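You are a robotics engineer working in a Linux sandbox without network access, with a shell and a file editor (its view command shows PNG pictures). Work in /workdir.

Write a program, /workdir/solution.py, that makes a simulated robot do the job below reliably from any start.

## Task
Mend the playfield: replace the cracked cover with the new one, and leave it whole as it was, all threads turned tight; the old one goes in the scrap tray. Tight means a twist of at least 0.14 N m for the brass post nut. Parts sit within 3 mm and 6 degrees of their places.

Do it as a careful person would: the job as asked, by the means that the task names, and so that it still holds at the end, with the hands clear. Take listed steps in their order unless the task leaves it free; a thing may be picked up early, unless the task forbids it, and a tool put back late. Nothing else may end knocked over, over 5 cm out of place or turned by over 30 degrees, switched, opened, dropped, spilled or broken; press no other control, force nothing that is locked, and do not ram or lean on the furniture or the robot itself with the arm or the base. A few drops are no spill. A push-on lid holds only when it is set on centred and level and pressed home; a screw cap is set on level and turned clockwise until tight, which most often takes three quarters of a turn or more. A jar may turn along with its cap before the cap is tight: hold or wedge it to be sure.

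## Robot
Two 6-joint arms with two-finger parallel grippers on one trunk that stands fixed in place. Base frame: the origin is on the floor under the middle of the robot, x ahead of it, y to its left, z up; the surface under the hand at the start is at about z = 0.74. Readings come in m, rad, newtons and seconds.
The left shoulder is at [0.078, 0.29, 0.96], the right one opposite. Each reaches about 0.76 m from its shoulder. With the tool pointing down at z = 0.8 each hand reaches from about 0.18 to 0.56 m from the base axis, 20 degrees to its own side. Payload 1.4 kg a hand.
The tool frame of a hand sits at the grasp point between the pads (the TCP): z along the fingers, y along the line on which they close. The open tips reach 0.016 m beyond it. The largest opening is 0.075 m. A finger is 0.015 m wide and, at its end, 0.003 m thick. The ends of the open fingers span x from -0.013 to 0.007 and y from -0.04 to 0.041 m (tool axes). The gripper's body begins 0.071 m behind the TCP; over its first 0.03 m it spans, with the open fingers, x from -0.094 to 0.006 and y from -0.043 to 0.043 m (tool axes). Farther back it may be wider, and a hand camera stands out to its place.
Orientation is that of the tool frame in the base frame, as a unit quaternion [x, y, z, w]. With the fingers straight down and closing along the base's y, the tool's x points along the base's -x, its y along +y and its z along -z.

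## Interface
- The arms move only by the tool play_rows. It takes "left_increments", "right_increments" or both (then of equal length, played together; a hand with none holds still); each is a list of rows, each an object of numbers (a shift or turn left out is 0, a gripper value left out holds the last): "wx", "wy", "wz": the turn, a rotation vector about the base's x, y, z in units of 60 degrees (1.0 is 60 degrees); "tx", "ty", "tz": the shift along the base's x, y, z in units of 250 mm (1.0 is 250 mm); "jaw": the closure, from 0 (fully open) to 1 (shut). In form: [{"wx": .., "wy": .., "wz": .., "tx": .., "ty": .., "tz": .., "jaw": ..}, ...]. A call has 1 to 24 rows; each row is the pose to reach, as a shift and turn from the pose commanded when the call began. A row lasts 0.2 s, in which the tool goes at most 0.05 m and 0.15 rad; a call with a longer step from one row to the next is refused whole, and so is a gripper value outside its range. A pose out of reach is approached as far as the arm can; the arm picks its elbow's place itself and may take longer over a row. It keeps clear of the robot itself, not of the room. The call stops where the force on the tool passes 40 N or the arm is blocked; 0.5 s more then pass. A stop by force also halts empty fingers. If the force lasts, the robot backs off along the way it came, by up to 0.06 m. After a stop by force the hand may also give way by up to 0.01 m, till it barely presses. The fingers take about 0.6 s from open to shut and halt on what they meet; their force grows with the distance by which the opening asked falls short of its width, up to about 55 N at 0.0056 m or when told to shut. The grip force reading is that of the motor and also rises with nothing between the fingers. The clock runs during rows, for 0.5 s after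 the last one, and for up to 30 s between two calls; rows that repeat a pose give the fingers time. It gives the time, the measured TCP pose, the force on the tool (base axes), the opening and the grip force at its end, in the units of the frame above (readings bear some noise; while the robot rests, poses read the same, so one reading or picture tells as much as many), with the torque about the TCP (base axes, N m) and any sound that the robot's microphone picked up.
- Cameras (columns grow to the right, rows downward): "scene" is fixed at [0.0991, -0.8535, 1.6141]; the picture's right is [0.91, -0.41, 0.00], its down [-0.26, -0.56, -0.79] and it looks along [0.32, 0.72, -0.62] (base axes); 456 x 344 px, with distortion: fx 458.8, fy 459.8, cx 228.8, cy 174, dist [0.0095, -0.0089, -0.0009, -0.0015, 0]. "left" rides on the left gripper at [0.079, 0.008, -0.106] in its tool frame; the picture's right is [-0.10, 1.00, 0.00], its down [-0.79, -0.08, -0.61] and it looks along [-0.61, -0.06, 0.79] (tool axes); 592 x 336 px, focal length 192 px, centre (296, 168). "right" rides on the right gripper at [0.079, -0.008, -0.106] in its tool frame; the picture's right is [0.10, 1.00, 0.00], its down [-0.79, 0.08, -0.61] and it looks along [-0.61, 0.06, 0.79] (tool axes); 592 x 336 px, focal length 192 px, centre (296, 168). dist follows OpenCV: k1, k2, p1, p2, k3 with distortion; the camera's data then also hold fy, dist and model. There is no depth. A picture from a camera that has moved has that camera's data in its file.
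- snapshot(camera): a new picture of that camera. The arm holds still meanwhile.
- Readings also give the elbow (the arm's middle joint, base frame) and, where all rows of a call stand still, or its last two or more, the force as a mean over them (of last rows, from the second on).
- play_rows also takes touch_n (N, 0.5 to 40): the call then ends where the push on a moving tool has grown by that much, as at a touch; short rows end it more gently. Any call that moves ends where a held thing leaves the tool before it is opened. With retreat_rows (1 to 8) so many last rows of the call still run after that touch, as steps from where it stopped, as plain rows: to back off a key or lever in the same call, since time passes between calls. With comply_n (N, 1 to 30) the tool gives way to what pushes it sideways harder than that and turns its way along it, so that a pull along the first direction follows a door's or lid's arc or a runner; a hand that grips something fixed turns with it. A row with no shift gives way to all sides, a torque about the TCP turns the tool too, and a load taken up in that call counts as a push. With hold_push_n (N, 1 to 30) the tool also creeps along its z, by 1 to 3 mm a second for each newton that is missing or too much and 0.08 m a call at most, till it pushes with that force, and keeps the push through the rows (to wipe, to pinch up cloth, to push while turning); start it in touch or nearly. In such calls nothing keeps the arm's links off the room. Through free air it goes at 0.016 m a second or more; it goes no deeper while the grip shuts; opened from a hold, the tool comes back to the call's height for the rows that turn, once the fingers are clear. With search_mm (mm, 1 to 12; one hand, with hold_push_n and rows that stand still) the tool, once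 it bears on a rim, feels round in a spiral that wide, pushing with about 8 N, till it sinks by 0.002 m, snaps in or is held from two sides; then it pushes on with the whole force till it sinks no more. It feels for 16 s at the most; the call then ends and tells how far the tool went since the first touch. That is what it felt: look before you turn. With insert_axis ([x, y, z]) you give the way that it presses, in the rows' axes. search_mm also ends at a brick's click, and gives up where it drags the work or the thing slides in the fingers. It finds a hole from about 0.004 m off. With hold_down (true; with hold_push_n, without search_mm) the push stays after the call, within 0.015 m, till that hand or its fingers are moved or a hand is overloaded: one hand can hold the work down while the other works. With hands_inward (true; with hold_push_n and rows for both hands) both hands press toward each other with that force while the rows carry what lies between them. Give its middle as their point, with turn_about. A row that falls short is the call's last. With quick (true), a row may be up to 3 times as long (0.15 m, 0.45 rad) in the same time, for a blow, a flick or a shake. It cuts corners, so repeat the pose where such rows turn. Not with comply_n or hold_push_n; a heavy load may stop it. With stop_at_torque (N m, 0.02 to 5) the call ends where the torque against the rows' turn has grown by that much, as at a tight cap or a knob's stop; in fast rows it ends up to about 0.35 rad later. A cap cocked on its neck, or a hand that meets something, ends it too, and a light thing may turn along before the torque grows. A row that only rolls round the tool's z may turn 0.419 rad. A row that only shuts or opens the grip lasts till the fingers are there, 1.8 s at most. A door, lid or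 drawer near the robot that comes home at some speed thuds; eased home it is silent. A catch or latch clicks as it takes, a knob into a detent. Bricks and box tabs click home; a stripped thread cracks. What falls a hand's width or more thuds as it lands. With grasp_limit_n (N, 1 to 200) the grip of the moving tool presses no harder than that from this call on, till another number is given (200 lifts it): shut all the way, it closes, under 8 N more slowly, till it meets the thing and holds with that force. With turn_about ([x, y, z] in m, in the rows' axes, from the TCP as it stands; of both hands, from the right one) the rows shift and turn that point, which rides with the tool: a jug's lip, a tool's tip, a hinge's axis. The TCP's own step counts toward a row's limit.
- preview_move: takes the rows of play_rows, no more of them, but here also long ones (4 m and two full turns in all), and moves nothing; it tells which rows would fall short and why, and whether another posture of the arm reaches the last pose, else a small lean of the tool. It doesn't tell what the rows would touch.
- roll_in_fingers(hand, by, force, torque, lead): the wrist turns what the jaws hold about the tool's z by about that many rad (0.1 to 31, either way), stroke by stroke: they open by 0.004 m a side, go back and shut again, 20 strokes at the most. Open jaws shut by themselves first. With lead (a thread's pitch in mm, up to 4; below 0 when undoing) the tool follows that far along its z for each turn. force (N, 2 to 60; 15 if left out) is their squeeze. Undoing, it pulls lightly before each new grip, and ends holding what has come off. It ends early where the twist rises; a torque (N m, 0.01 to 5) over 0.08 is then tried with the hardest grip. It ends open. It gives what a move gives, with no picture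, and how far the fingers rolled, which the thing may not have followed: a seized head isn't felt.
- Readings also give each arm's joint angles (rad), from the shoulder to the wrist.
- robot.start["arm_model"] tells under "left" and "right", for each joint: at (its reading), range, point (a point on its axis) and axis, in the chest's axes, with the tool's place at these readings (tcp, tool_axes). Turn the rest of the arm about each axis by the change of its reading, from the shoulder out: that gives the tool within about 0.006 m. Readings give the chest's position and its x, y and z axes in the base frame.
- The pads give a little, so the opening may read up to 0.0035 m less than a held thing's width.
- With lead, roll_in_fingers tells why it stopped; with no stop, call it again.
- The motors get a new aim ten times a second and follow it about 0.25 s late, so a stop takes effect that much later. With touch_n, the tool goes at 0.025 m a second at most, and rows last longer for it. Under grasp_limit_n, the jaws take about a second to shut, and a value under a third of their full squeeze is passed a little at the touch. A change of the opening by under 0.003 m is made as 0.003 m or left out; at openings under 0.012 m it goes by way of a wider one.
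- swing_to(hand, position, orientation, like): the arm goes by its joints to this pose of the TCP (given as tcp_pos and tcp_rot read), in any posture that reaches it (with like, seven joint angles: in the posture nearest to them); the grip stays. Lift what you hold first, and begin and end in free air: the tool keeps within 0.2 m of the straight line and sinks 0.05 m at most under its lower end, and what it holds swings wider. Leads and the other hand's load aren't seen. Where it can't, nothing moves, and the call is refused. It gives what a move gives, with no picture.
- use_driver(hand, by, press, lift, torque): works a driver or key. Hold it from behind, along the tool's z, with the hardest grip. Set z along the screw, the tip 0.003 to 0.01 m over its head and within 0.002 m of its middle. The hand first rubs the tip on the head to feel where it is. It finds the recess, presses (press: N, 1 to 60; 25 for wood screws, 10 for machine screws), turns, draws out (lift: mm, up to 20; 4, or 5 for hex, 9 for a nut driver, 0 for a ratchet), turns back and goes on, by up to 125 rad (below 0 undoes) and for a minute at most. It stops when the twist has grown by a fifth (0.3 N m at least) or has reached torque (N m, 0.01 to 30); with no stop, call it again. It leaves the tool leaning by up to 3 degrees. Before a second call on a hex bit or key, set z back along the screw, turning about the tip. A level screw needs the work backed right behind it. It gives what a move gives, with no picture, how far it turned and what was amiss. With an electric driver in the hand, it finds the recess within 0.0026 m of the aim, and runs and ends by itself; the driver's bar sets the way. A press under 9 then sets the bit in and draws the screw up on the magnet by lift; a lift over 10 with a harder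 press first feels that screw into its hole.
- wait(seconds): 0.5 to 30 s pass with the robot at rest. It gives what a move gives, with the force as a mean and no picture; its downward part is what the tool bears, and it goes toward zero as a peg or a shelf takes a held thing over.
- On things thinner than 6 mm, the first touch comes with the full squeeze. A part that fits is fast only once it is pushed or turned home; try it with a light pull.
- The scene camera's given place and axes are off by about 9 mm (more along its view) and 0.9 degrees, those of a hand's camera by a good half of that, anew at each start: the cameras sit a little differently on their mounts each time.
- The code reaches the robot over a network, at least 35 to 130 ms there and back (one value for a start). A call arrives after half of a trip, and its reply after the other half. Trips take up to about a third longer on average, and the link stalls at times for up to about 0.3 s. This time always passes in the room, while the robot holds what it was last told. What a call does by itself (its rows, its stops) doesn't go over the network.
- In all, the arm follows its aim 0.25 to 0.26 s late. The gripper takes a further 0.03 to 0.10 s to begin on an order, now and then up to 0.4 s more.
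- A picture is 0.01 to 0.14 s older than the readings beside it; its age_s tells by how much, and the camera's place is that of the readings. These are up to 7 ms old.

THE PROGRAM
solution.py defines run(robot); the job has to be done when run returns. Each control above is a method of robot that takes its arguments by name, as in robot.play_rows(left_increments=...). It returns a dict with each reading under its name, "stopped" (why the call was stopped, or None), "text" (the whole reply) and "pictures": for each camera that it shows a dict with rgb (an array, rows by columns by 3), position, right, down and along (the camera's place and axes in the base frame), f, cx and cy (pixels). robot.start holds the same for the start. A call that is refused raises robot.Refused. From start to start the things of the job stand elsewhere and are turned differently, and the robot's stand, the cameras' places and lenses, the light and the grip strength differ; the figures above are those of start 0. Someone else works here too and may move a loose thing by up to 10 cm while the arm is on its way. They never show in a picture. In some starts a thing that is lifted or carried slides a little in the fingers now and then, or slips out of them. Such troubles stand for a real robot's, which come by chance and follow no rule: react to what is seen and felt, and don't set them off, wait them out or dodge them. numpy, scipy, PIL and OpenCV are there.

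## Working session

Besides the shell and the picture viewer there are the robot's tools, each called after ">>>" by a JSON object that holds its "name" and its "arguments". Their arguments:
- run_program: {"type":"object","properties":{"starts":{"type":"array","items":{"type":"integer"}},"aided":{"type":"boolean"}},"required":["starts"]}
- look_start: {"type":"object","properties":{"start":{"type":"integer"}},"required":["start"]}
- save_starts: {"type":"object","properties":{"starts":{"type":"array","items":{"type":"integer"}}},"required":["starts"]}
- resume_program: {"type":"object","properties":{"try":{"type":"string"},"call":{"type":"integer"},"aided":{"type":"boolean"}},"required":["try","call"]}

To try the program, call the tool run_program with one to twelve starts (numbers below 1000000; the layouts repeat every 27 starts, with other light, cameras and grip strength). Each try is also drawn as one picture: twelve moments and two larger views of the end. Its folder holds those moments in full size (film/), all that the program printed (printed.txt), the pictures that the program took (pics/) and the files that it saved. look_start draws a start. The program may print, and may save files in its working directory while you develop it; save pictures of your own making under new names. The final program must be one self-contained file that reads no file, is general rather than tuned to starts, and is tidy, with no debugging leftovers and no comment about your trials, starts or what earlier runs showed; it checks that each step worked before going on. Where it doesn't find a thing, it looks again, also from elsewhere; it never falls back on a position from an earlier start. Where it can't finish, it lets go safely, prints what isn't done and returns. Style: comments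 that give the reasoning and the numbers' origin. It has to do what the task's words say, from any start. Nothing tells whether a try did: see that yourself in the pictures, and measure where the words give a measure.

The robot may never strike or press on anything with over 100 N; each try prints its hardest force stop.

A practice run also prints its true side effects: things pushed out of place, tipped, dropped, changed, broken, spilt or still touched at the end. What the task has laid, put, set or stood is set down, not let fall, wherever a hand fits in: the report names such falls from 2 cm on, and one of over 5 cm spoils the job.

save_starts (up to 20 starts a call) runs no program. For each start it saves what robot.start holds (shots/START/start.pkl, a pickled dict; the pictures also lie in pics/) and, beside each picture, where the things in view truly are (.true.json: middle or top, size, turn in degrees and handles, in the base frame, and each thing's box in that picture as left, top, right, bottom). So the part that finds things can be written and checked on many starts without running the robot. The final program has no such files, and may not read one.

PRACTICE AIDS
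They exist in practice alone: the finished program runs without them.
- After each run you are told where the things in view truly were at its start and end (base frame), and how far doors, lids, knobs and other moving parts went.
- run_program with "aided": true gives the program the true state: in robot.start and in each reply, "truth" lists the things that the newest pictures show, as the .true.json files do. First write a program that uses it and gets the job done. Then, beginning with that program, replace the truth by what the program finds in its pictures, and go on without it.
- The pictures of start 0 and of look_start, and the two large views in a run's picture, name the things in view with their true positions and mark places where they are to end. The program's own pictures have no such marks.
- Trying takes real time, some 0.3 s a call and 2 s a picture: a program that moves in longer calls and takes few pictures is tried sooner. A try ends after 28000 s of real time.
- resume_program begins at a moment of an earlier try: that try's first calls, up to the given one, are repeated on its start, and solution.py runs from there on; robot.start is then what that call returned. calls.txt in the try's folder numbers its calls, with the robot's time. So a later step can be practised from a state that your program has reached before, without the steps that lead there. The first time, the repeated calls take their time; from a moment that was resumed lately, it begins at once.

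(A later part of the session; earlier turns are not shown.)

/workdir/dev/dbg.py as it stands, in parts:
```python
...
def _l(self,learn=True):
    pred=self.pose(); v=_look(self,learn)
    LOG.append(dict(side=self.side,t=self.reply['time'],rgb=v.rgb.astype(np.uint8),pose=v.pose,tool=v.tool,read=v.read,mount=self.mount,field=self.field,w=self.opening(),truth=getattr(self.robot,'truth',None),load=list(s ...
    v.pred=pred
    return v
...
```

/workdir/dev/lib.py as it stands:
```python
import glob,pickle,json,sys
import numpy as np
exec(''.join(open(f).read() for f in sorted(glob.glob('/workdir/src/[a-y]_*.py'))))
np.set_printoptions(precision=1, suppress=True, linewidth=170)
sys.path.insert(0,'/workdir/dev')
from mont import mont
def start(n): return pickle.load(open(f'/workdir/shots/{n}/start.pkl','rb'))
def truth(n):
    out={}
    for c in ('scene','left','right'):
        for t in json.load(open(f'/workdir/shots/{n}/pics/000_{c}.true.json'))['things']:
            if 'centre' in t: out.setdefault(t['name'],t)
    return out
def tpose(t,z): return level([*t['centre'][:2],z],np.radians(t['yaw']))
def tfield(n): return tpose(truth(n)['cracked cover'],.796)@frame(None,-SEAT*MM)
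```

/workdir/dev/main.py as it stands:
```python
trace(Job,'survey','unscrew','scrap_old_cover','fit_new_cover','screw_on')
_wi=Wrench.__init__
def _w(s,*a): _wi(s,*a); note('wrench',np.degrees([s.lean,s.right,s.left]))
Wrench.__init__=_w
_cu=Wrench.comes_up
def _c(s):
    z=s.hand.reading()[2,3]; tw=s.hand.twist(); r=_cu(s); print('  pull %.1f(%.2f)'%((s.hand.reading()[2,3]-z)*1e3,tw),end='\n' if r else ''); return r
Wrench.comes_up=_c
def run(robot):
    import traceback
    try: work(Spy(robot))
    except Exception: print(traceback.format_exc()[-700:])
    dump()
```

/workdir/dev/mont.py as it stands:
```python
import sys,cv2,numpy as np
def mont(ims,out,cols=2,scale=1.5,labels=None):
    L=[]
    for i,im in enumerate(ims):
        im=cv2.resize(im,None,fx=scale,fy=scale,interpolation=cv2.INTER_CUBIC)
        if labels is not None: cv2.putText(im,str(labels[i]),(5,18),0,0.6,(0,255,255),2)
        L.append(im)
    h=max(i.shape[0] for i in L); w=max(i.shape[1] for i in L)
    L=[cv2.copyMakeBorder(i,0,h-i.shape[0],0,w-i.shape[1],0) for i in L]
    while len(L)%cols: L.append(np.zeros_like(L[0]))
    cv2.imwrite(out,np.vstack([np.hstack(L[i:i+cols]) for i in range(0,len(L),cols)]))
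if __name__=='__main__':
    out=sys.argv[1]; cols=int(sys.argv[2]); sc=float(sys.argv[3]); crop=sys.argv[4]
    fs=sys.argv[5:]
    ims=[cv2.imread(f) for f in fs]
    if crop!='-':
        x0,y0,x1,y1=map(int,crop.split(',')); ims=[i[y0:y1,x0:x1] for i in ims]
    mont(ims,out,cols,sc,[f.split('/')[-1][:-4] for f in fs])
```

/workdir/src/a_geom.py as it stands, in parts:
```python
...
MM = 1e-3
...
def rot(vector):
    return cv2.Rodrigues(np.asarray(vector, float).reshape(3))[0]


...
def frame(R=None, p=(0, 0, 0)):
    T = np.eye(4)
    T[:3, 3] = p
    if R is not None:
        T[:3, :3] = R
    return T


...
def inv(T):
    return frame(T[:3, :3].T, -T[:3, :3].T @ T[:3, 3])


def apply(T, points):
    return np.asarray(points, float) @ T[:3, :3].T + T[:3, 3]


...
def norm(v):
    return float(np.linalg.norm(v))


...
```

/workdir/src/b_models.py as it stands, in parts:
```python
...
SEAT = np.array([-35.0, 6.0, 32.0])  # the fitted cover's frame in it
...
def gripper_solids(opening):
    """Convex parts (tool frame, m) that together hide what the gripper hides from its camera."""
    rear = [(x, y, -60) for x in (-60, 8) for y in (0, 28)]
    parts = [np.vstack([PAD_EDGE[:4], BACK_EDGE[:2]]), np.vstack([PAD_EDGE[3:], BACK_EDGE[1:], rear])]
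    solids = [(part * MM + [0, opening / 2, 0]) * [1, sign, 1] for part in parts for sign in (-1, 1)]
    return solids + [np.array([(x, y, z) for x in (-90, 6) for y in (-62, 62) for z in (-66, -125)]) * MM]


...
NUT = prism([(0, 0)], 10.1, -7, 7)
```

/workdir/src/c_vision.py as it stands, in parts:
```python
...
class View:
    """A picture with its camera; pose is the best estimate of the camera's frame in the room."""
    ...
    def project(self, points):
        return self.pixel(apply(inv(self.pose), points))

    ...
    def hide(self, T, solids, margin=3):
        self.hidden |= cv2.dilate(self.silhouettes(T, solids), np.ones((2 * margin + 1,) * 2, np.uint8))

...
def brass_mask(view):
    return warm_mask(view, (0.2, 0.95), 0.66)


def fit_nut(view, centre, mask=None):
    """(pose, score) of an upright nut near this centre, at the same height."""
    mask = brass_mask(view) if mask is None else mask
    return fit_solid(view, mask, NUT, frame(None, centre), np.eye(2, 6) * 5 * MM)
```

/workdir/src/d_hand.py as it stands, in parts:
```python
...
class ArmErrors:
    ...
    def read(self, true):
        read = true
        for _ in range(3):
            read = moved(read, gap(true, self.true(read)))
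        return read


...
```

>>> {"name": "run_program", "arguments": {"starts": [0,10], "aided": true}}

```text
start 0: the program ran to its end; ended at 637 s after 304 calls; force stops 1, the hardest at 40 N; side effects: none; picture: runs/013_start0/film.png
truly, at the start (base frame, m): new cover middle [0.388, 0.198, 0.755], turned -79.0 degrees; brass post nut middle [0.543, 0.084, 0.803], turned -78.0 degrees; brass post nut middle [0.445, 0.027, 0.803], turned -78.0 degrees; cracked cover middle [0.494, 0.056, 0.794], turned -78.0 degrees; scrap top [0.535, -0.176, 0.744], turned -78.0 degrees; cover rest middle [0.38, 0.202, 0.747], turned -79.0 degrees; scrap tray middle [0.535, -0.176, 0.752], turned -78.0 degrees
truly, at the end (base frame, m): new cover middle [0.493, 0.055, 0.794], turned -78.0 degrees; brass post nut middle [0.543, 0.084, 0.803], turned -47.0 degrees; brass post nut middle [0.347, 0.04, 0.747], turned -131.0 degrees; cracked cover middle [0.526, -0.167, 0.745], turned -75.0 degrees; scrap top [0.535, -0.175, 0.744], turned -79.0 degrees; cover rest middle [0.38, 0.202, 0.747], turned -79.0 degrees; long shooter spring middle [0.573, -0.434, 0.784], turned -78.0 degrees; scrap tray middle [0.535, -0.175, 0.752], turned -79.0 degrees; short barrel spring middle [0.583, -0.482, 0.759], turned -78.0 degrees; spring peg block middle [0.583, -0.482, 0.75], turned -78.0 degrees
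ll 0.4(-0.06)  pull 0.9(-0.07)  pull 1.4(-0.08)  pull 1.0(-0.07)  pull 1.2(-0.08)  pull 11.4(-0.05)
[52 t132] parked [4.6 1.6 7. ] 0.817913
[52 t132] >> unscrew 0
[52 t132] wrench [ 30.  -93.8  46.2]
  pull 1.0(-0.08)  pull 1.5(-0.08)  pull 1.0(-0.06)  pull 1.5(-0.08)  pull 1.2(-0.08)  pull 1.1(-0.08)  pull 1.4(-0.06)  pull 1.3(-0.08)  pull 1.4(-0.03)  pull 0.9(-0.09)  pull 1.3(-0.08)  pull 1.3(-0.05)  pull 1.9(-0.08)  pull 1.5(-0.07)  pull 1.1(-0.08)  pull 9.9(-0.04)
[114 t280] parked [4.1 0.3 7. ] 0.8084844
[114 t280] >> scrap_old_cover
[115 t285] lean 20.000
[117 t288] tray [197.3  -7.3 -20. ]
[119 t290] tray [188.9  -7.4 -20. ]
[132 t301] gripped 0.049
[136 t306] tray [200.5  -0.9 -20. ]
[142 t315] >> fit_new_cover
[144 t318] lean 10.000 [393.9 197.1 756.1]
[146 t322]   cover fit (159, 0.99)
[146 t322] cover [394.4 197.1 755.6] 0.398 [-0.9  0.5 -2.4]
[148 t324]   cover fit (159, 0.99)
[148 t324] cover [390.6 198.3 758.4] 0.141 [-1.  -0.6 -1.6]
[150 t325]   cover fit (159, 0.99)
[150 t325] cover [390.5 198.5 758.1] 0.248 [ 0.8 -1.1 -3.5]
[151 t328] gripped 0.044
[153 t329]   cover fit (153, 0.99)
[155 t332]   cover fit (145, 0.94)
[155 t332] error [-0.1  0.5 -7.7] [0.4 0.2 0.1]
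[157 t333]   cover fit (147, 0.95)
[157 t333] error [ 0.7  0.1 -0.5] [ 0.2 -0.2  0. ]
[159 t335]   cover fit (145, 0.94)
[159 t335] down [ 0.5  0.1 -9.5] [ 0.3 -0.   0.1] [-2.1  1.4  0.9]
[161 t337]   cover fit (143, 0.92)
[161 t337] down [0.2 0.2 0.8] [ 0.2 -0.1  0.1] [-1.3  0.8  2.8]
[164 t340]   cover fit (150, 0.94)
[164 t340] seated [0.3 0.4 0.7] [0.5 0.1 0.1]
[164 t340] >> screw_on 0
[164 t340] wrench [ 25.  -93.8  36.2]
[166 t343] nut [-0.7 -1.   0. ] 0.81323886
[168 t344] nut [0.6 1.1 0. ] 0.8200629
[177 t351] held [ 4.1 -2.1 18.9] 0.84446317 0.019
[180 t355] held over stud [-0.2 -0.5  7. ] 0.85932046
[182 t358] sunk to 9.972 [-4.7  2.4  8.2]
  pull 1.1(0.09)[235 t492] twist 0.272 0.052
[238 t494] >> screw_on 2
[238 t494] wrench [  10. -135.   65.]
[240 t497] nut [ 6.2 -2.3  0. ] 0.0
[242 t499] nut [ 7.  -2.7  0. ] 0.0
[250 t505] !! play_rows ["left joints allow a turn about the tool's z of: [2.443, -1.571]", 'stops so far: 1, the hardest at 40 N', 'stopped in row 1 (left hand): the force on the tool passed its limit at 40 N (the readings are from after the stop); the commanded pose is now the mea']
[251 t505] held [-5.2 -0.9 19.4] 0.000 0.013
[259 t514] held over stud [0. 0. 7.] 0.000
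[261 t516] sunk to 4.908 [ 1.6 -0.8  0.2]
  pull 1.5(0.24)[300 t630] twist 0.177 0.043

start 10: the program ran to its end; ended at 370 s after 185 calls; force stops 0; side effects: sl nut0 is still touched; picture: runs/013_start10/film.png
truly, at the start (base frame, m): new cover middle [0.518, 0.351, 0.755], turned -56.0 degrees; brass post nut middle [0.579, 0.19, 0.803], turned -78.0 degrees; brass post nut middle [0.48, 0.133, 0.803], turned -78.0 degrees; cracked cover middle [0.529, 0.162, 0.794], turned -78.0 degrees; scrap top [0.571, -0.07, 0.744], turned -78.0 degrees; cover rest middle [0.509, 0.353, 0.747], turned -56.0 degrees; scrap tray middle [0.571, -0.07, 0.752], turned -78.0 degrees
truly, at the end (base frame, m): new cover middle [0.529, 0.161, 0.794], turned -78.0 degrees; brass post nut middle [0.578, 0.199, 0.817], turned -163.0 degrees; brass post nut middle [0.412, 0.103, 0.747], turned -145.0 degrees; cracked cover middle [0.561, -0.064, 0.745], turned -80.0 degrees; scrap top [0.571, -0.07, 0.744], turned -78.0 degrees; playfield leaflet middle [0.769, 0.175, 0.873], turned -78.0 degrees; cover rest middle [0.509, 0.353, 0.747], turned -56.0 degrees; scrap tray middle [0.571, -0.07, 0.752], turned -78.0 degrees; long shooter spring middle [0.608, -0.327, 0.784], turned -78.0 degrees; short barrel spring middle [0.618, -0.376, 0.759], turned -78.0 degrees; spring peg block middle [0.618, -0.376, 0.75], turned -78.0 degrees; brass shooter collar middle [0.628, -0.425, 0.755], turned -78.0 degrees
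screw 0
[50 t132] wrench [ 30.  -83.7  56.3]
  pull 1.6(-0.10)  pull 1.3(-0.08)  pull 1.2(-0.08)  pull 1.2(-0.06)  pull 1.1(-0.10)  pull 1.0(-0.05)  pull 1.5(-0.06)  pull 1.1(-0.07)  pull 1.7(-0.09)  pull 1.5(-0.10)  pull 1.1(-0.09)  pull 1.3(-0.06)  pull 1.4(-0.07)  pull 0.8(-0.01)  pull 0.9(-0.09)  pull 10.7(-0.04)
[107 t279] !! play_rows ["left joints allow a turn about the tool's z of: [2.443, -1.745]", 'stopped in row 15 (left hand): the held thing left the tool; the commanded pose is now the measured one']
[112 t283] parked [ 13.2 -11.8   7. ] 0.77331686
[112 t283] >> scrap_old_cover
[113 t287] lean 40.000
[115 t292] tray [196.7  -4.4 -20. ]
[117 t294] tray [187.9  -6.5 -20. ]
[135 t308] gripped 0.049
[139 t314] tray [199.9   0.5 -20. ]
[145 t323] >> fit_new_cover
[147 t326] lean 10.000 [524.9 334.1 756.8]
[149 t330]   cover fit (160, 1.0)
[149 t330] cover [524.4 335.  757.7] 0.467 [ 0.1  2.1 -1. ]
[151 t331]   cover fit (160, 1.0)
[151 t331] cover [524.2 335.2 757.3] 0.543 [-0.3  0.6 -2.1]
[153 t333]   cover fit (160, 1.0)
[153 t333] cover [524.5 335.1 756.7] 0.446 [ 0.8  0.2 -1.2]
[154 t336] gripped 0.044
[156 t337]   cover fit (152, 1.0)
[158 t340]   cover fit (142, 0.93)
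[158 t340] error [ 0.9  0.2 -3.3] [ 0.4 -0.1  0.2]
[160 t341]   cover fit (143, 0.94)
[160 t341] error [ 0.2 -0.3 -2. ] [0.1 0.  0.1]
[162 t343]   cover fit (147, 0.97)
[162 t343] down [  0.   -0.2 -11.7] [0.  0.  0.1] [-0.6  0.3  1. ]
[164 t345]   cover fit (138, 0.9)
[164 t345] down [0.9 0.1 0.8] [ 0.3  0.1 -0.1] [ 5.8 -1.3  1. ]
[167 t348]   cover fit (151, 0.94)
[167 t348] seated [0.8 0.4 0.4] [ 0.5  0.2 -0.2]
[167 t348] >> screw_on 0
[167 t348] wrench [ 30.  -83.7  56.3]
[169 t351] nut [-1.4  0.5  0. ] 0.77751935
[171 t352] nut [ 1.4 -0.   0. ] 0.77924883
[177 t357] held [ 4.  -1.7 21.1] 0.8280931 0.019
[180 t362] held over stud [-4.3 -3.8  7. ] 0.8148407
[182 t364] sunk to 6.122 [ 5.3 -3.4  8.6]
  pull 9.2(0.08)
Traceback (most recent call last):
  File "solution.py", line 1163, in run
    try: work(Spy(robot))
         ~~~~^^^^^^^^^^^^
  File "solution.py", line 1085, in work
    job.screw_on(post)
    ~~~~~~~~~~~~^^^^^^
  File "solution.py", line 1150, in g
    TAG[0]=n; note('>>',n,*[x for x in a if isinstance(x,(int,str))]); return f(self,*a,**k)
                                                                              ~^^^^^^^^^^^^^
  File "solution.py", line 960, in screw_on
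    raise Failed("the thread did not catch")
<run_path>.Failed: the thread did not catch
```

```bash
cd /workdir
cat > dev/show.py <<'EOF'
# usage: show.py run cols scale crop call...   (looks nearest to these calls; a:b = range)
exec(open('/workdir/dev/lib.py').read())
L=pickle.load(open(glob.glob(f'/workdir/runs/{sys.argv[1]}/log.pkl')[0],'rb'))
sel=[]
for a in sys.argv[5:]:
    if ':' in a: lo,hi=map(int,a.split(':')); sel+=[l for l in L if lo<=l['call']<=hi]
    else: sel.append(min(L,key=lambda l:abs(l['call']-int(a))))
ims=[l['rgb'][...,::-1].copy() for l in sel]
if sys.argv[4]!='-':
    x0,y0,x1,y1=map(int,sys.argv[4].split(',')); ims=[i[y0:y1,x0:x1] for i in ims]
mont(ims,'/workdir/v/a.png',int(sys.argv[2]),float(sys.argv[3]),[l['call'] for l in sel])
for l in sel: print(l['call'],l['tag'],'n',l['n'],[(t['name'][:9],t['centre'],t['yaw'],t['tilt']) for t in l['truth'] or [] if t['name'] in('brass post nut','new cover','cracked cover')])
EOF
python3 dev/show.py 013_start0 3 1.0 - 48:52 110:114 166:182 240:242
```

```text
48 unscrew n 204 [('new cover', [0.388, 0.198, 0.755], -79.0, 0), ('brass pos', [0.543, 0.084, 0.803], -78.0, 0), ('brass pos', [0.378, -0.003, 0.761], -134.0, 0), ('cracked c', [0.494, 0.056, 0.794], -78.0, 0)]
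52 unscrew n 247 [('new cover', [0.388, 0.198, 0.755], -79.0, 0), ('brass pos', [0.543, 0.084, 0.803], -78.0, 0), ('brass pos', [0.378, -0.003, 0.747], -135.0, 0), ('cracked c', [0.494, 0.056, 0.794], -78.0, 0)]
110 unscrew n 168 [('new cover', [0.388, 0.198, 0.755], -79.0, 0), ('brass pos', [0.384, -0.047, 0.759], -74.0, 0), ('brass pos', [0.378, -0.003, 0.747], -135.0, 0), ('cracked c', [0.494, 0.056, 0.794], -78.0, 0)]
114 unscrew n 219 [('new cover', [0.388, 0.198, 0.755], -79.0, 0), ('brass pos', [0.386, -0.048, 0.747], -74.0, 0), ('brass pos', [0.378, -0.003, 0.747], -135.0, 0), ('cracked c', [0.494, 0.056, 0.794], -78.0, 0)]
166 screw_on n 253 [('new cover', [0.494, 0.055, 0.794], -78.0, 0), ('brass pos', [0.386, -0.048, 0.747], -74.0, 0), ('brass pos', [0.378, -0.003, 0.747], -135.0, 0), ('cracked c', [0.526, -0.167, 0.745], -75.0, 0)]
168 screw_on n 214 [('new cover', [0.494, 0.055, 0.794], -78.0, 0), ('brass pos', [0.386, -0.048, 0.747], -74.0, 0), ('brass pos', [0.378, -0.003, 0.747], -135.0, 0), ('cracked c', [0.526, -0.167, 0.745], -75.0, 0)]
170 screw_on n 163 [('new cover', [0.494, 0.055, 0.794], -78.0, 0), ('brass pos', [0.386, -0.048, 0.747], -74.0, 0), ('brass pos', [0.378, -0.003, 0.747], -135.0, 0), ('cracked c', [0.526, -0.167, 0.745], -75.0, 0)]
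172 screw_on n 155 [('new cover', [0.494, 0.055, 0.794], -78.0, 0), ('brass pos', [0.386, -0.048, 0.747], -74.0, 0), ('brass pos', [0.378, -0.003, 0.747], -135.0, 0), ('cracked c', [0.526, -0.167, 0.745], -75.0, 0)]
174 screw_on n 150 [('new cover', [0.494, 0.055, 0.794], -78.0, 0), ('brass pos', [0.386, -0.048, 0.747], -74.0, 0), ('brass pos', [0.378, -0.003, 0.747], -135.0, 0), ('cracked c', [0.526, -0.167, 0.745], -75.0, 0)]
177 screw_on n 155 [('new cover', [0.494, 0.055, 0.794], -78.0, 0), ('brass pos', [0.385, -0.047, 0.747], -73.0, 0), ('brass pos', [0.378, -0.003, 0.747], -135.0, 0), ('cracked c', [0.526, -0.167, 0.745], -75.0, 0)]
180 screw_on n 233 [('new cover', [0.494, 0.055, 0.794], -78.0, 0), ('brass pos', [0.539, 0.084, 0.821], -15.0, 0), ('brass pos', [0.378, -0.003, 0.747], -135.0, 0), ('cracked c', [0.526, -0.167, 0.745], -75.0, 0)]
182 screw_on n 236 [('new cover', [0.494, 0.055, 0.794], -78.0, 0), ('brass pos', [0.539, 0.084, 0.813], -15.0, 0), ('brass pos', [0.378, -0.003, 0.747], -135.0, 0), ('cracked c', [0.526, -0.167, 0.745], -75.0, 0)]
240 screw_on n 260 [('new cover', [0.493, 0.055, 0.794], -78.0, 0), ('brass pos', [0.543, 0.084, 0.803], -47.0, 0), ('brass pos', [0.347, 0.04, 0.747], -131.0, 0), ('cracked c', [0.526, -0.167, 0.745], -75.0, 0)]
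242 screw_on n 237 [('new cover', [0.493, 0.055, 0.794], -78.0, 0), ('brass pos', [0.543, 0.084, 0.803], -47.0, 0), ('brass pos', [0.347, 0.04, 0.747], -131.0, 0), ('cracked c', [0.526, -0.167, 0.745], -75.0, 0)]
```

View /workdir/v/a.png

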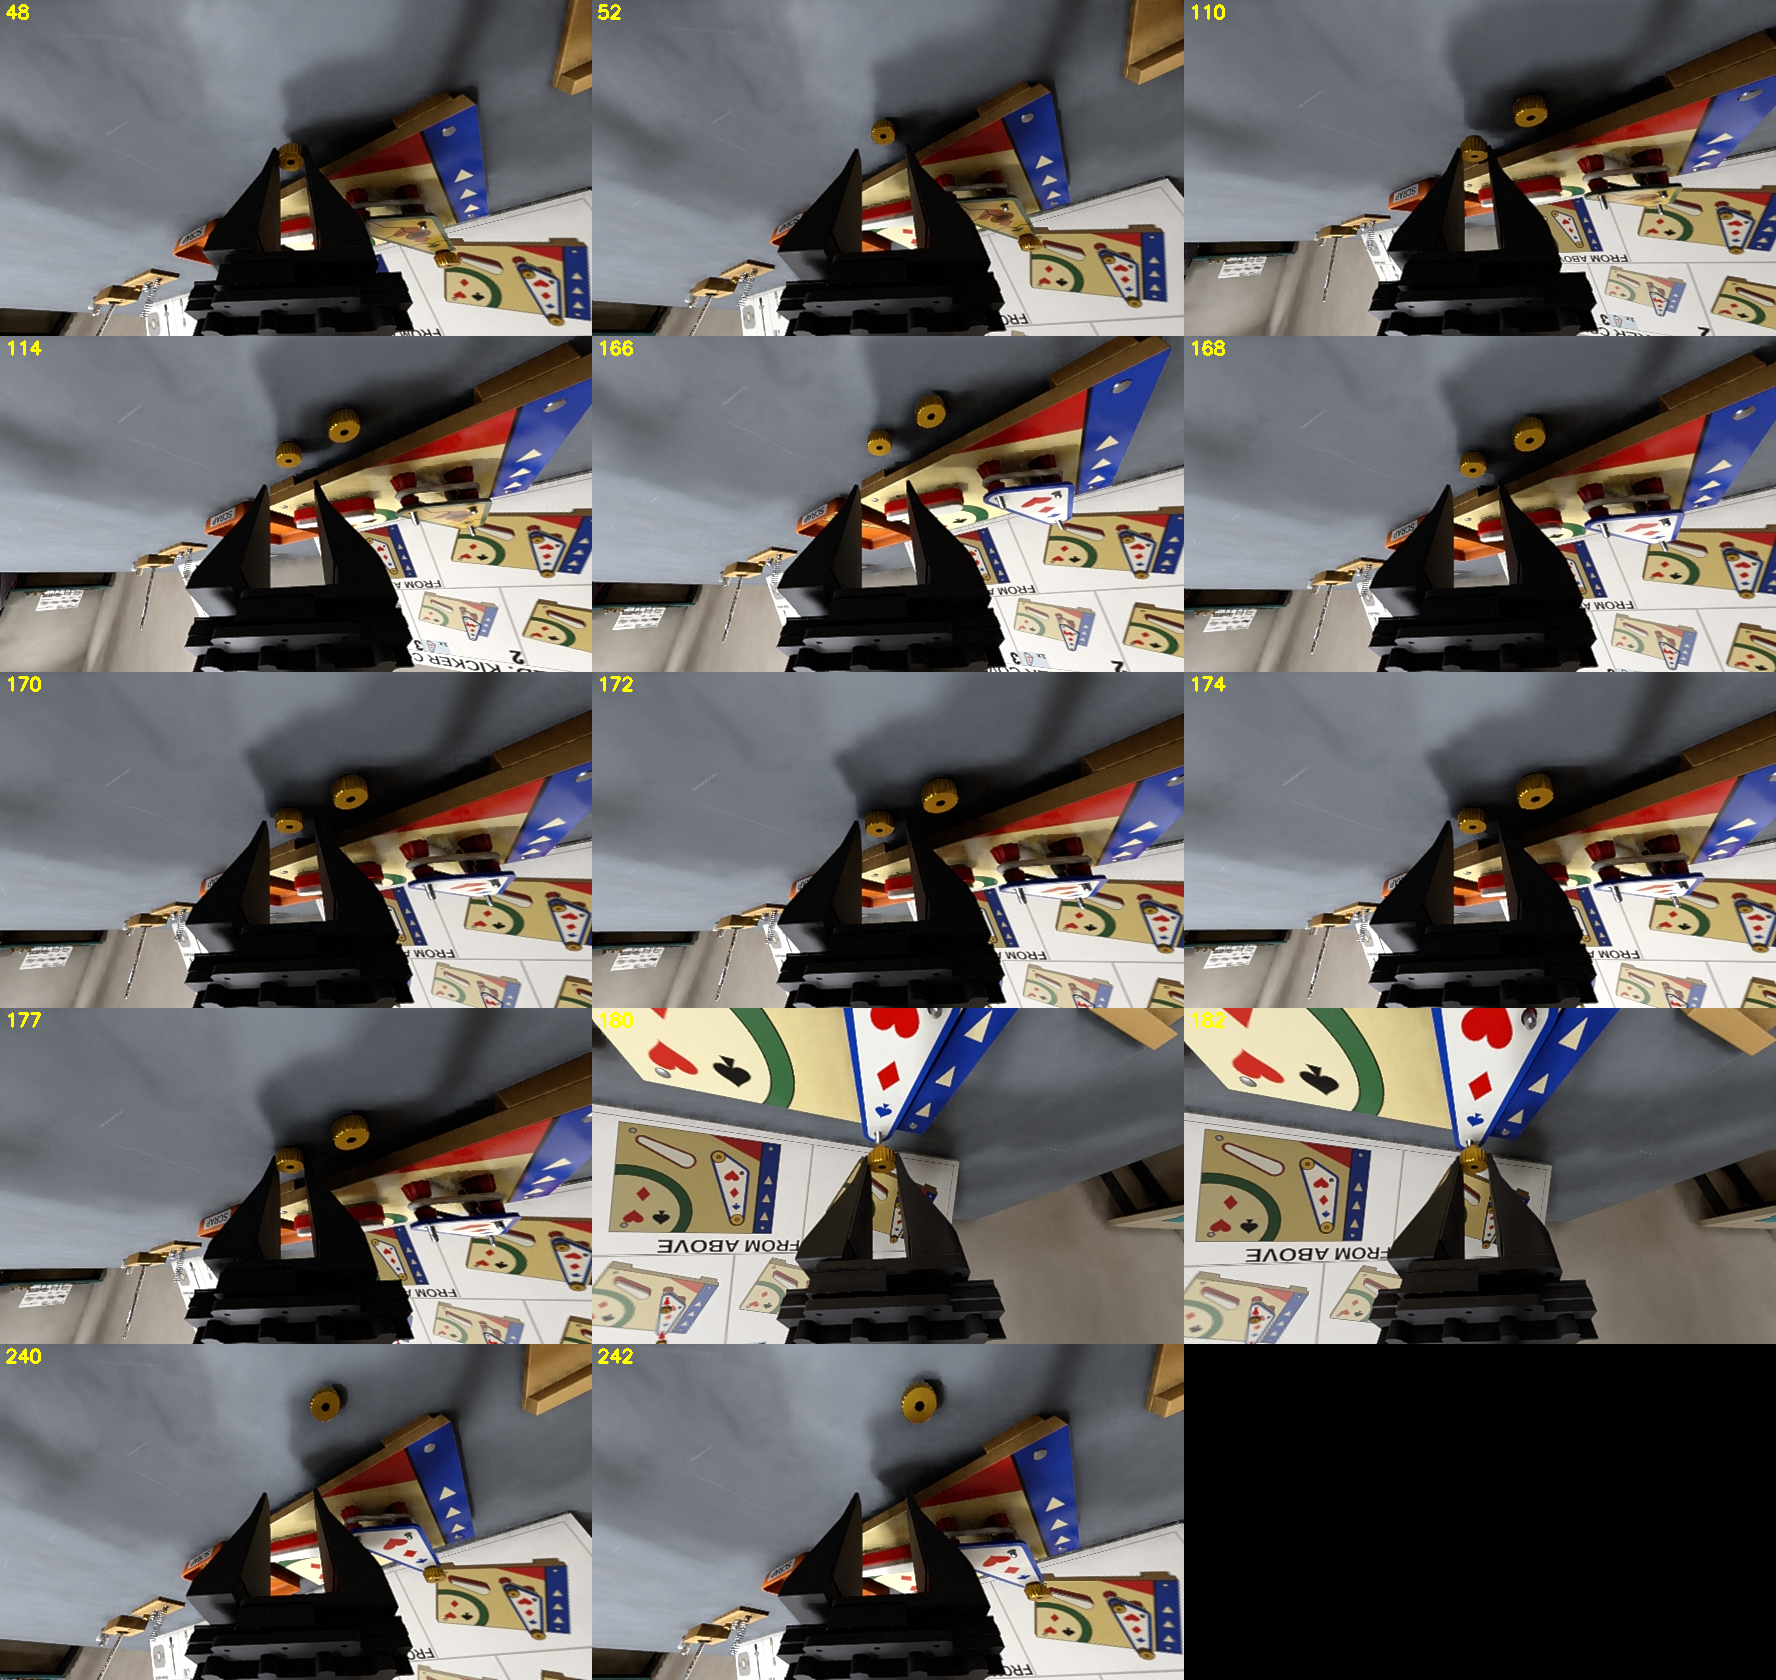

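```bash
cd /workdir && cat >> dev/lib.py <<'EOF'
def loadlog(run):
    L=pickle.load(open(f'/workdir/runs/{run}/log.pkl','rb')); n=int(run.split('start')[1].split('_')[0])
    F=tfield(n%27) if n<40 else None
    if F is None:
        t=[t for t in L[0]['truth'] if t['name']=='cracked cover'][0]; F=tpose(t,.796)@frame(None,-SEAT*MM)
    for l in L:
        v=View.__new__(View); v.rgb=l['rgb'].astype(np.float32); v.pose=l['pose']; v.tool=l['tool']; v.read=l['read']
        pic=l.get('cam') or start(n)['pictures'][l['side']]
        v.focal=np.array([pic['f'],pic.get('fy',pic['f'])]); v.centre=np.array([pic['cx'],pic['cy']])-.5
        v.hidden=np.zeros(v.rgb.shape[:2],np.uint8); v.hide(inv(l['mount']),gripper_solids(l['w'])+l.get('load',[])); l['view']=v
        l['W']=W=l['field']@inv(F)
        l['nuts']=[(apply(W,t['centre']),t['tilt'],t['yaw']) for t in l['truth'] or [] if t['name']=='brass post nut']
    return L
EOF
sed -i "s/load=list(self.load),/load=list(self.load),cam=dict(f=v.focal[0],fy=v.focal[1],cx=v.centre[0]+.5,cy=v.centre[1]+.5),/" dev/dbg.py
cat > dev/t2.py <<'EOF'
exec(open('/workdir/dev/lib.py').read())
ims=[];lab=[]
for run,lo,hi in (('013_start0',110,182),('013_start10',107,182)):
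  for l in loadlog(run):
    if not lo<=l['call']<=hi or l['tag'] not in('unscrew','screw_on'): continue
    v=l['view']; c=min(l['nuts'],key=lambda n:norm(n[0]-v.tool[:3,3]))
    P,sc=fit_nut(v,c[0]); R=rot([0,0,-np.arctan2(-v.tool[0,1],v.tool[1,1])])
    print(run,l['call'],'n',l['n'],'true in tool',apply(inv(v.tool),c[0])/MM,'tilt',c[1],'fit-true (fwd,left)',(R@(P[:3,3]-c[0]))[:2]/MM,'%.2f'%sc,'w %.1f'%(l['w']*1e3))
    if l['call'] in(166,177,180,182,167,169):
        p=v.project(c[0]).round().astype(int); S=6
        im=cv2.resize(l['rgb'][p[1]-30:p[1]+30,p[0]-30:p[0]+30,::-1],None,fx=S,fy=S,interpolation=cv2.INTER_CUBIC)
        m=cv2.cvtColor(cv2.resize((brass_mask(v)*255).astype(np.uint8)[p[1]-30:p[1]+30,p[0]-30:p[0]+30],None,fx=S,fy=S,interpolation=0),cv2.COLOR_GRAY2BGR)
        for T,col in ((frame(None,c[0]),(0,255,0)),(P,(0,0,255))):
            h=cv2.convexHull(((v.project(apply(T,NUT))-p+30.5)*S).astype(np.int32))
            for q in (im,m): cv2.polylines(q,[h],True,col,1)
        ims+=[im,m]; lab+=[l['call']]*2
mont(ims,'v/a.png',6,.8,lab)
EOF
python3 dev/t2.py
```

```text
013_start0 110 n 168 true in tool [ 4.   0.6 15.2] tilt 0 fit-true (fwd,left) [ 4.9 -0.2] 0.86 w 18.7
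013_start0 114 n 219 true in tool [17.5 -0.6 38.6] tilt 0 fit-true (fwd,left) [3.4 0.9] 0.81 w 33.7
013_start0 166 n 253 true in tool [21.9 -0.2 53.2] tilt 0 fit-true (fwd,left) [ 3.1 -0.4] 0.81 w 34.1
013_start0 168 n 214 true in tool [12.9 -0.7 31.7] tilt 0 fit-true (fwd,left) [3.2 1. ] 0.82 w 34.1
013_start0 170 n 163 true in tool [ 5.5  0.8 15. ] tilt 0 fit-true (fwd,left) [ 4.2 -1.1] 0.81 w 34.1
013_start0 172 n 155 true in tool [ 3.5 -3.7 13.2] tilt 0 fit-true (fwd,left) [3.2 1.5] 0.83 w 34.1
013_start0 174 n 150 true in tool [ 6.  -2.7 13.1] tilt 0 fit-true (fwd,left) [2.9 1.9] 0.83 w 34.1
013_start0 177 n 155 true in tool [ 4.8 -2.1 10.9] tilt 0 fit-true (fwd,left) [ 3.9 -0.3] 0.84 w 18.7
013_start0 180 n 233 true in tool [ 5.3 -0.5 10.5] tilt 0 fit-true (fwd,left) [ 4.  -1.9] 0.86 w 18.7
013_start0 182 n 236 true in tool [ 5.1 -0.9 10.7] tilt 0 fit-true (fwd,left) [ 3.5 -1.7] 0.84 w 18.7
013_start10 108 n 203 true in tool [ 9.9 -2.5 23.8] tilt 0 fit-true (fwd,left) [ 6.  -0.6] 0.87 w 0.0
013_start10 112 n 242 true in tool [ 7.8 -7.8 43. ] tilt 0 fit-true (fwd,left) [6.  0.3] 0.72 w 34.1
013_start10 169 n 237 true in tool [27.4 -0.2 47.3] tilt 0 fit-true (fwd,left) [4.3 0.4] 0.78 w 34.1
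013_start10 171 n 182 true in tool [14.8 -1.1 29.1] tilt 0 fit-true (fwd,left) [5.9 0.7] 0.78 w 34.1
013_start10 173 n 155 true in tool [ 6.3  0.  12.8] tilt 0 fit-true (fwd,left) [ 8.1 -0.5] 0.79 w 34.1
013_start10 175 n 155 true in tool [ 7.4  0.2 11.5] tilt 0 fit-true (fwd,left) [ 7.9 -0.5] 0.82 w 34.1
013_start10 177 n 147 true in tool [ 7.2  1.5 11.2] tilt 0 fit-true (fwd,left) [ 7.7 -3.2] 0.83 w 18.9
013_start10 180 n 155 true in tool [ 6.8 -1.4 12.2] tilt 0 fit-true (fwd,left) [2.1 0.6] 0.82 w 18.9
013_start10 182 n 129 true in tool [ 7.1 -0.5 11.4] tilt 3 fit-true (fwd,left) [ 3.3 -0.5] 0.83 w 18.6
```

View /workdir/v/a.png

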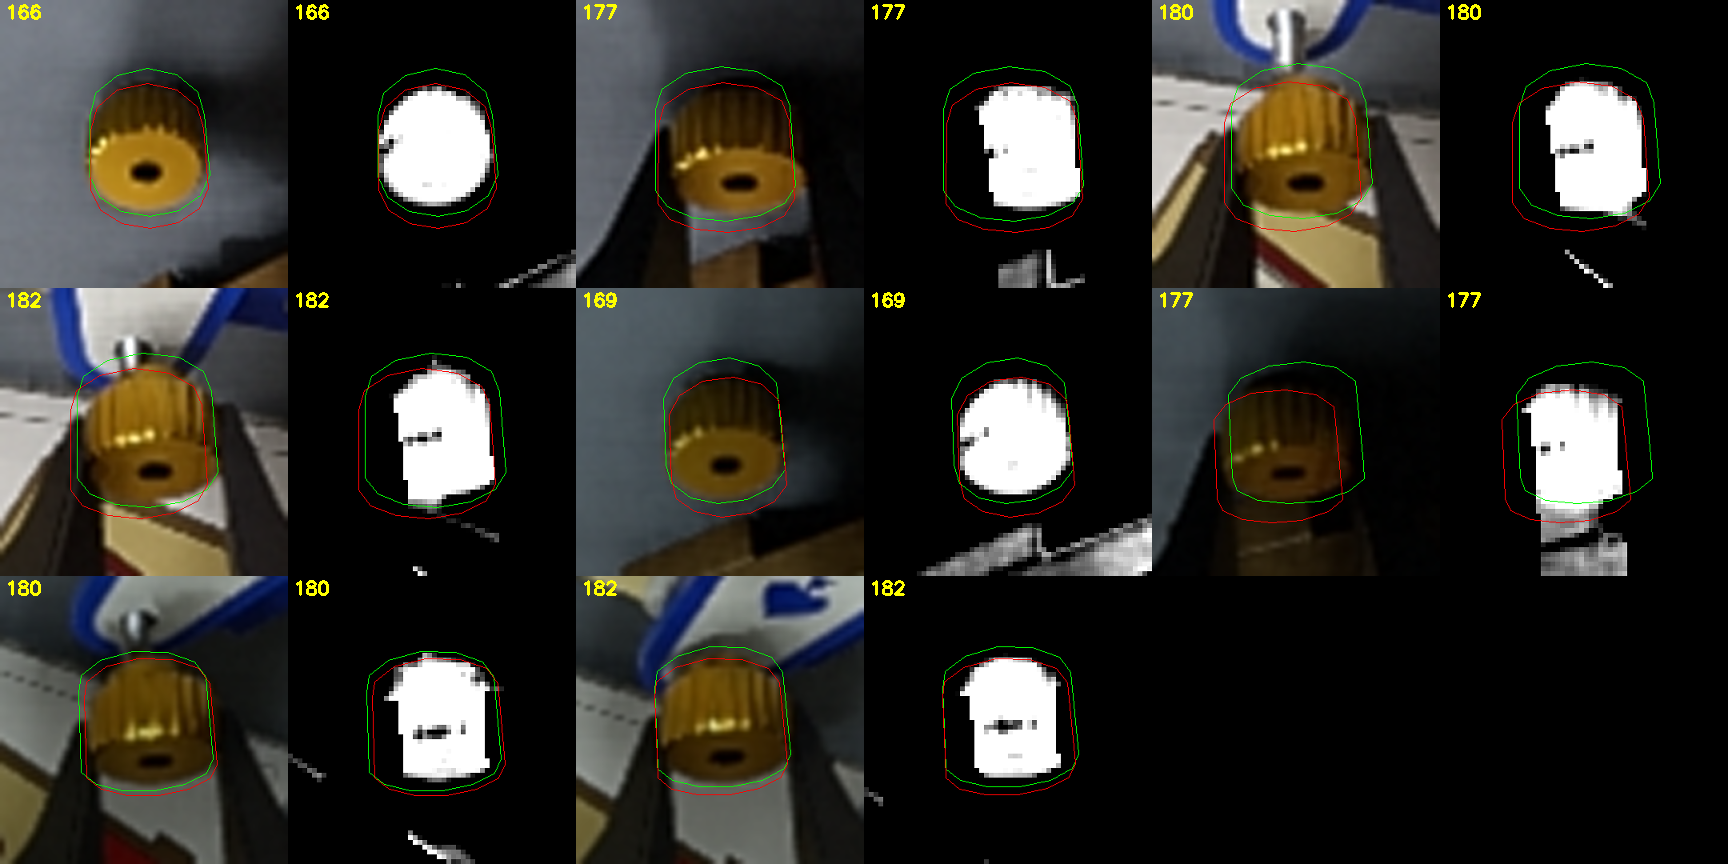

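```bash
cd /workdir && cat > dev/t3.py <<'EOF'
exec(open('/workdir/dev/lib.py').read())
ims=[];lab=[]
for run,calls in (('013_start0',(110,170,180,182,240,242)),('013_start10',(108,180))):
  for l in loadlog(run):
    if l['call'] not in calls: continue
    v=l['view']; c=min(l['nuts'],key=lambda n:norm(n[0]-v.tool[:3,3]))
    p=v.project(c[0]).round().astype(int); S=9; h=25
    im=(255*(l['rgb'][p[1]-h:p[1]+h,p[0]-h:p[0]+h,::-1]/255.)**.55).astype(np.uint8)
    ims.append(cv2.resize(im,None,fx=S,fy=S,interpolation=cv2.INTER_LANCZOS4)); lab.append(l['call'])
mont(ims,'v/a.png',4,.9,lab)
EOF
python3 dev/t3.py
```

```text
(no output)
```

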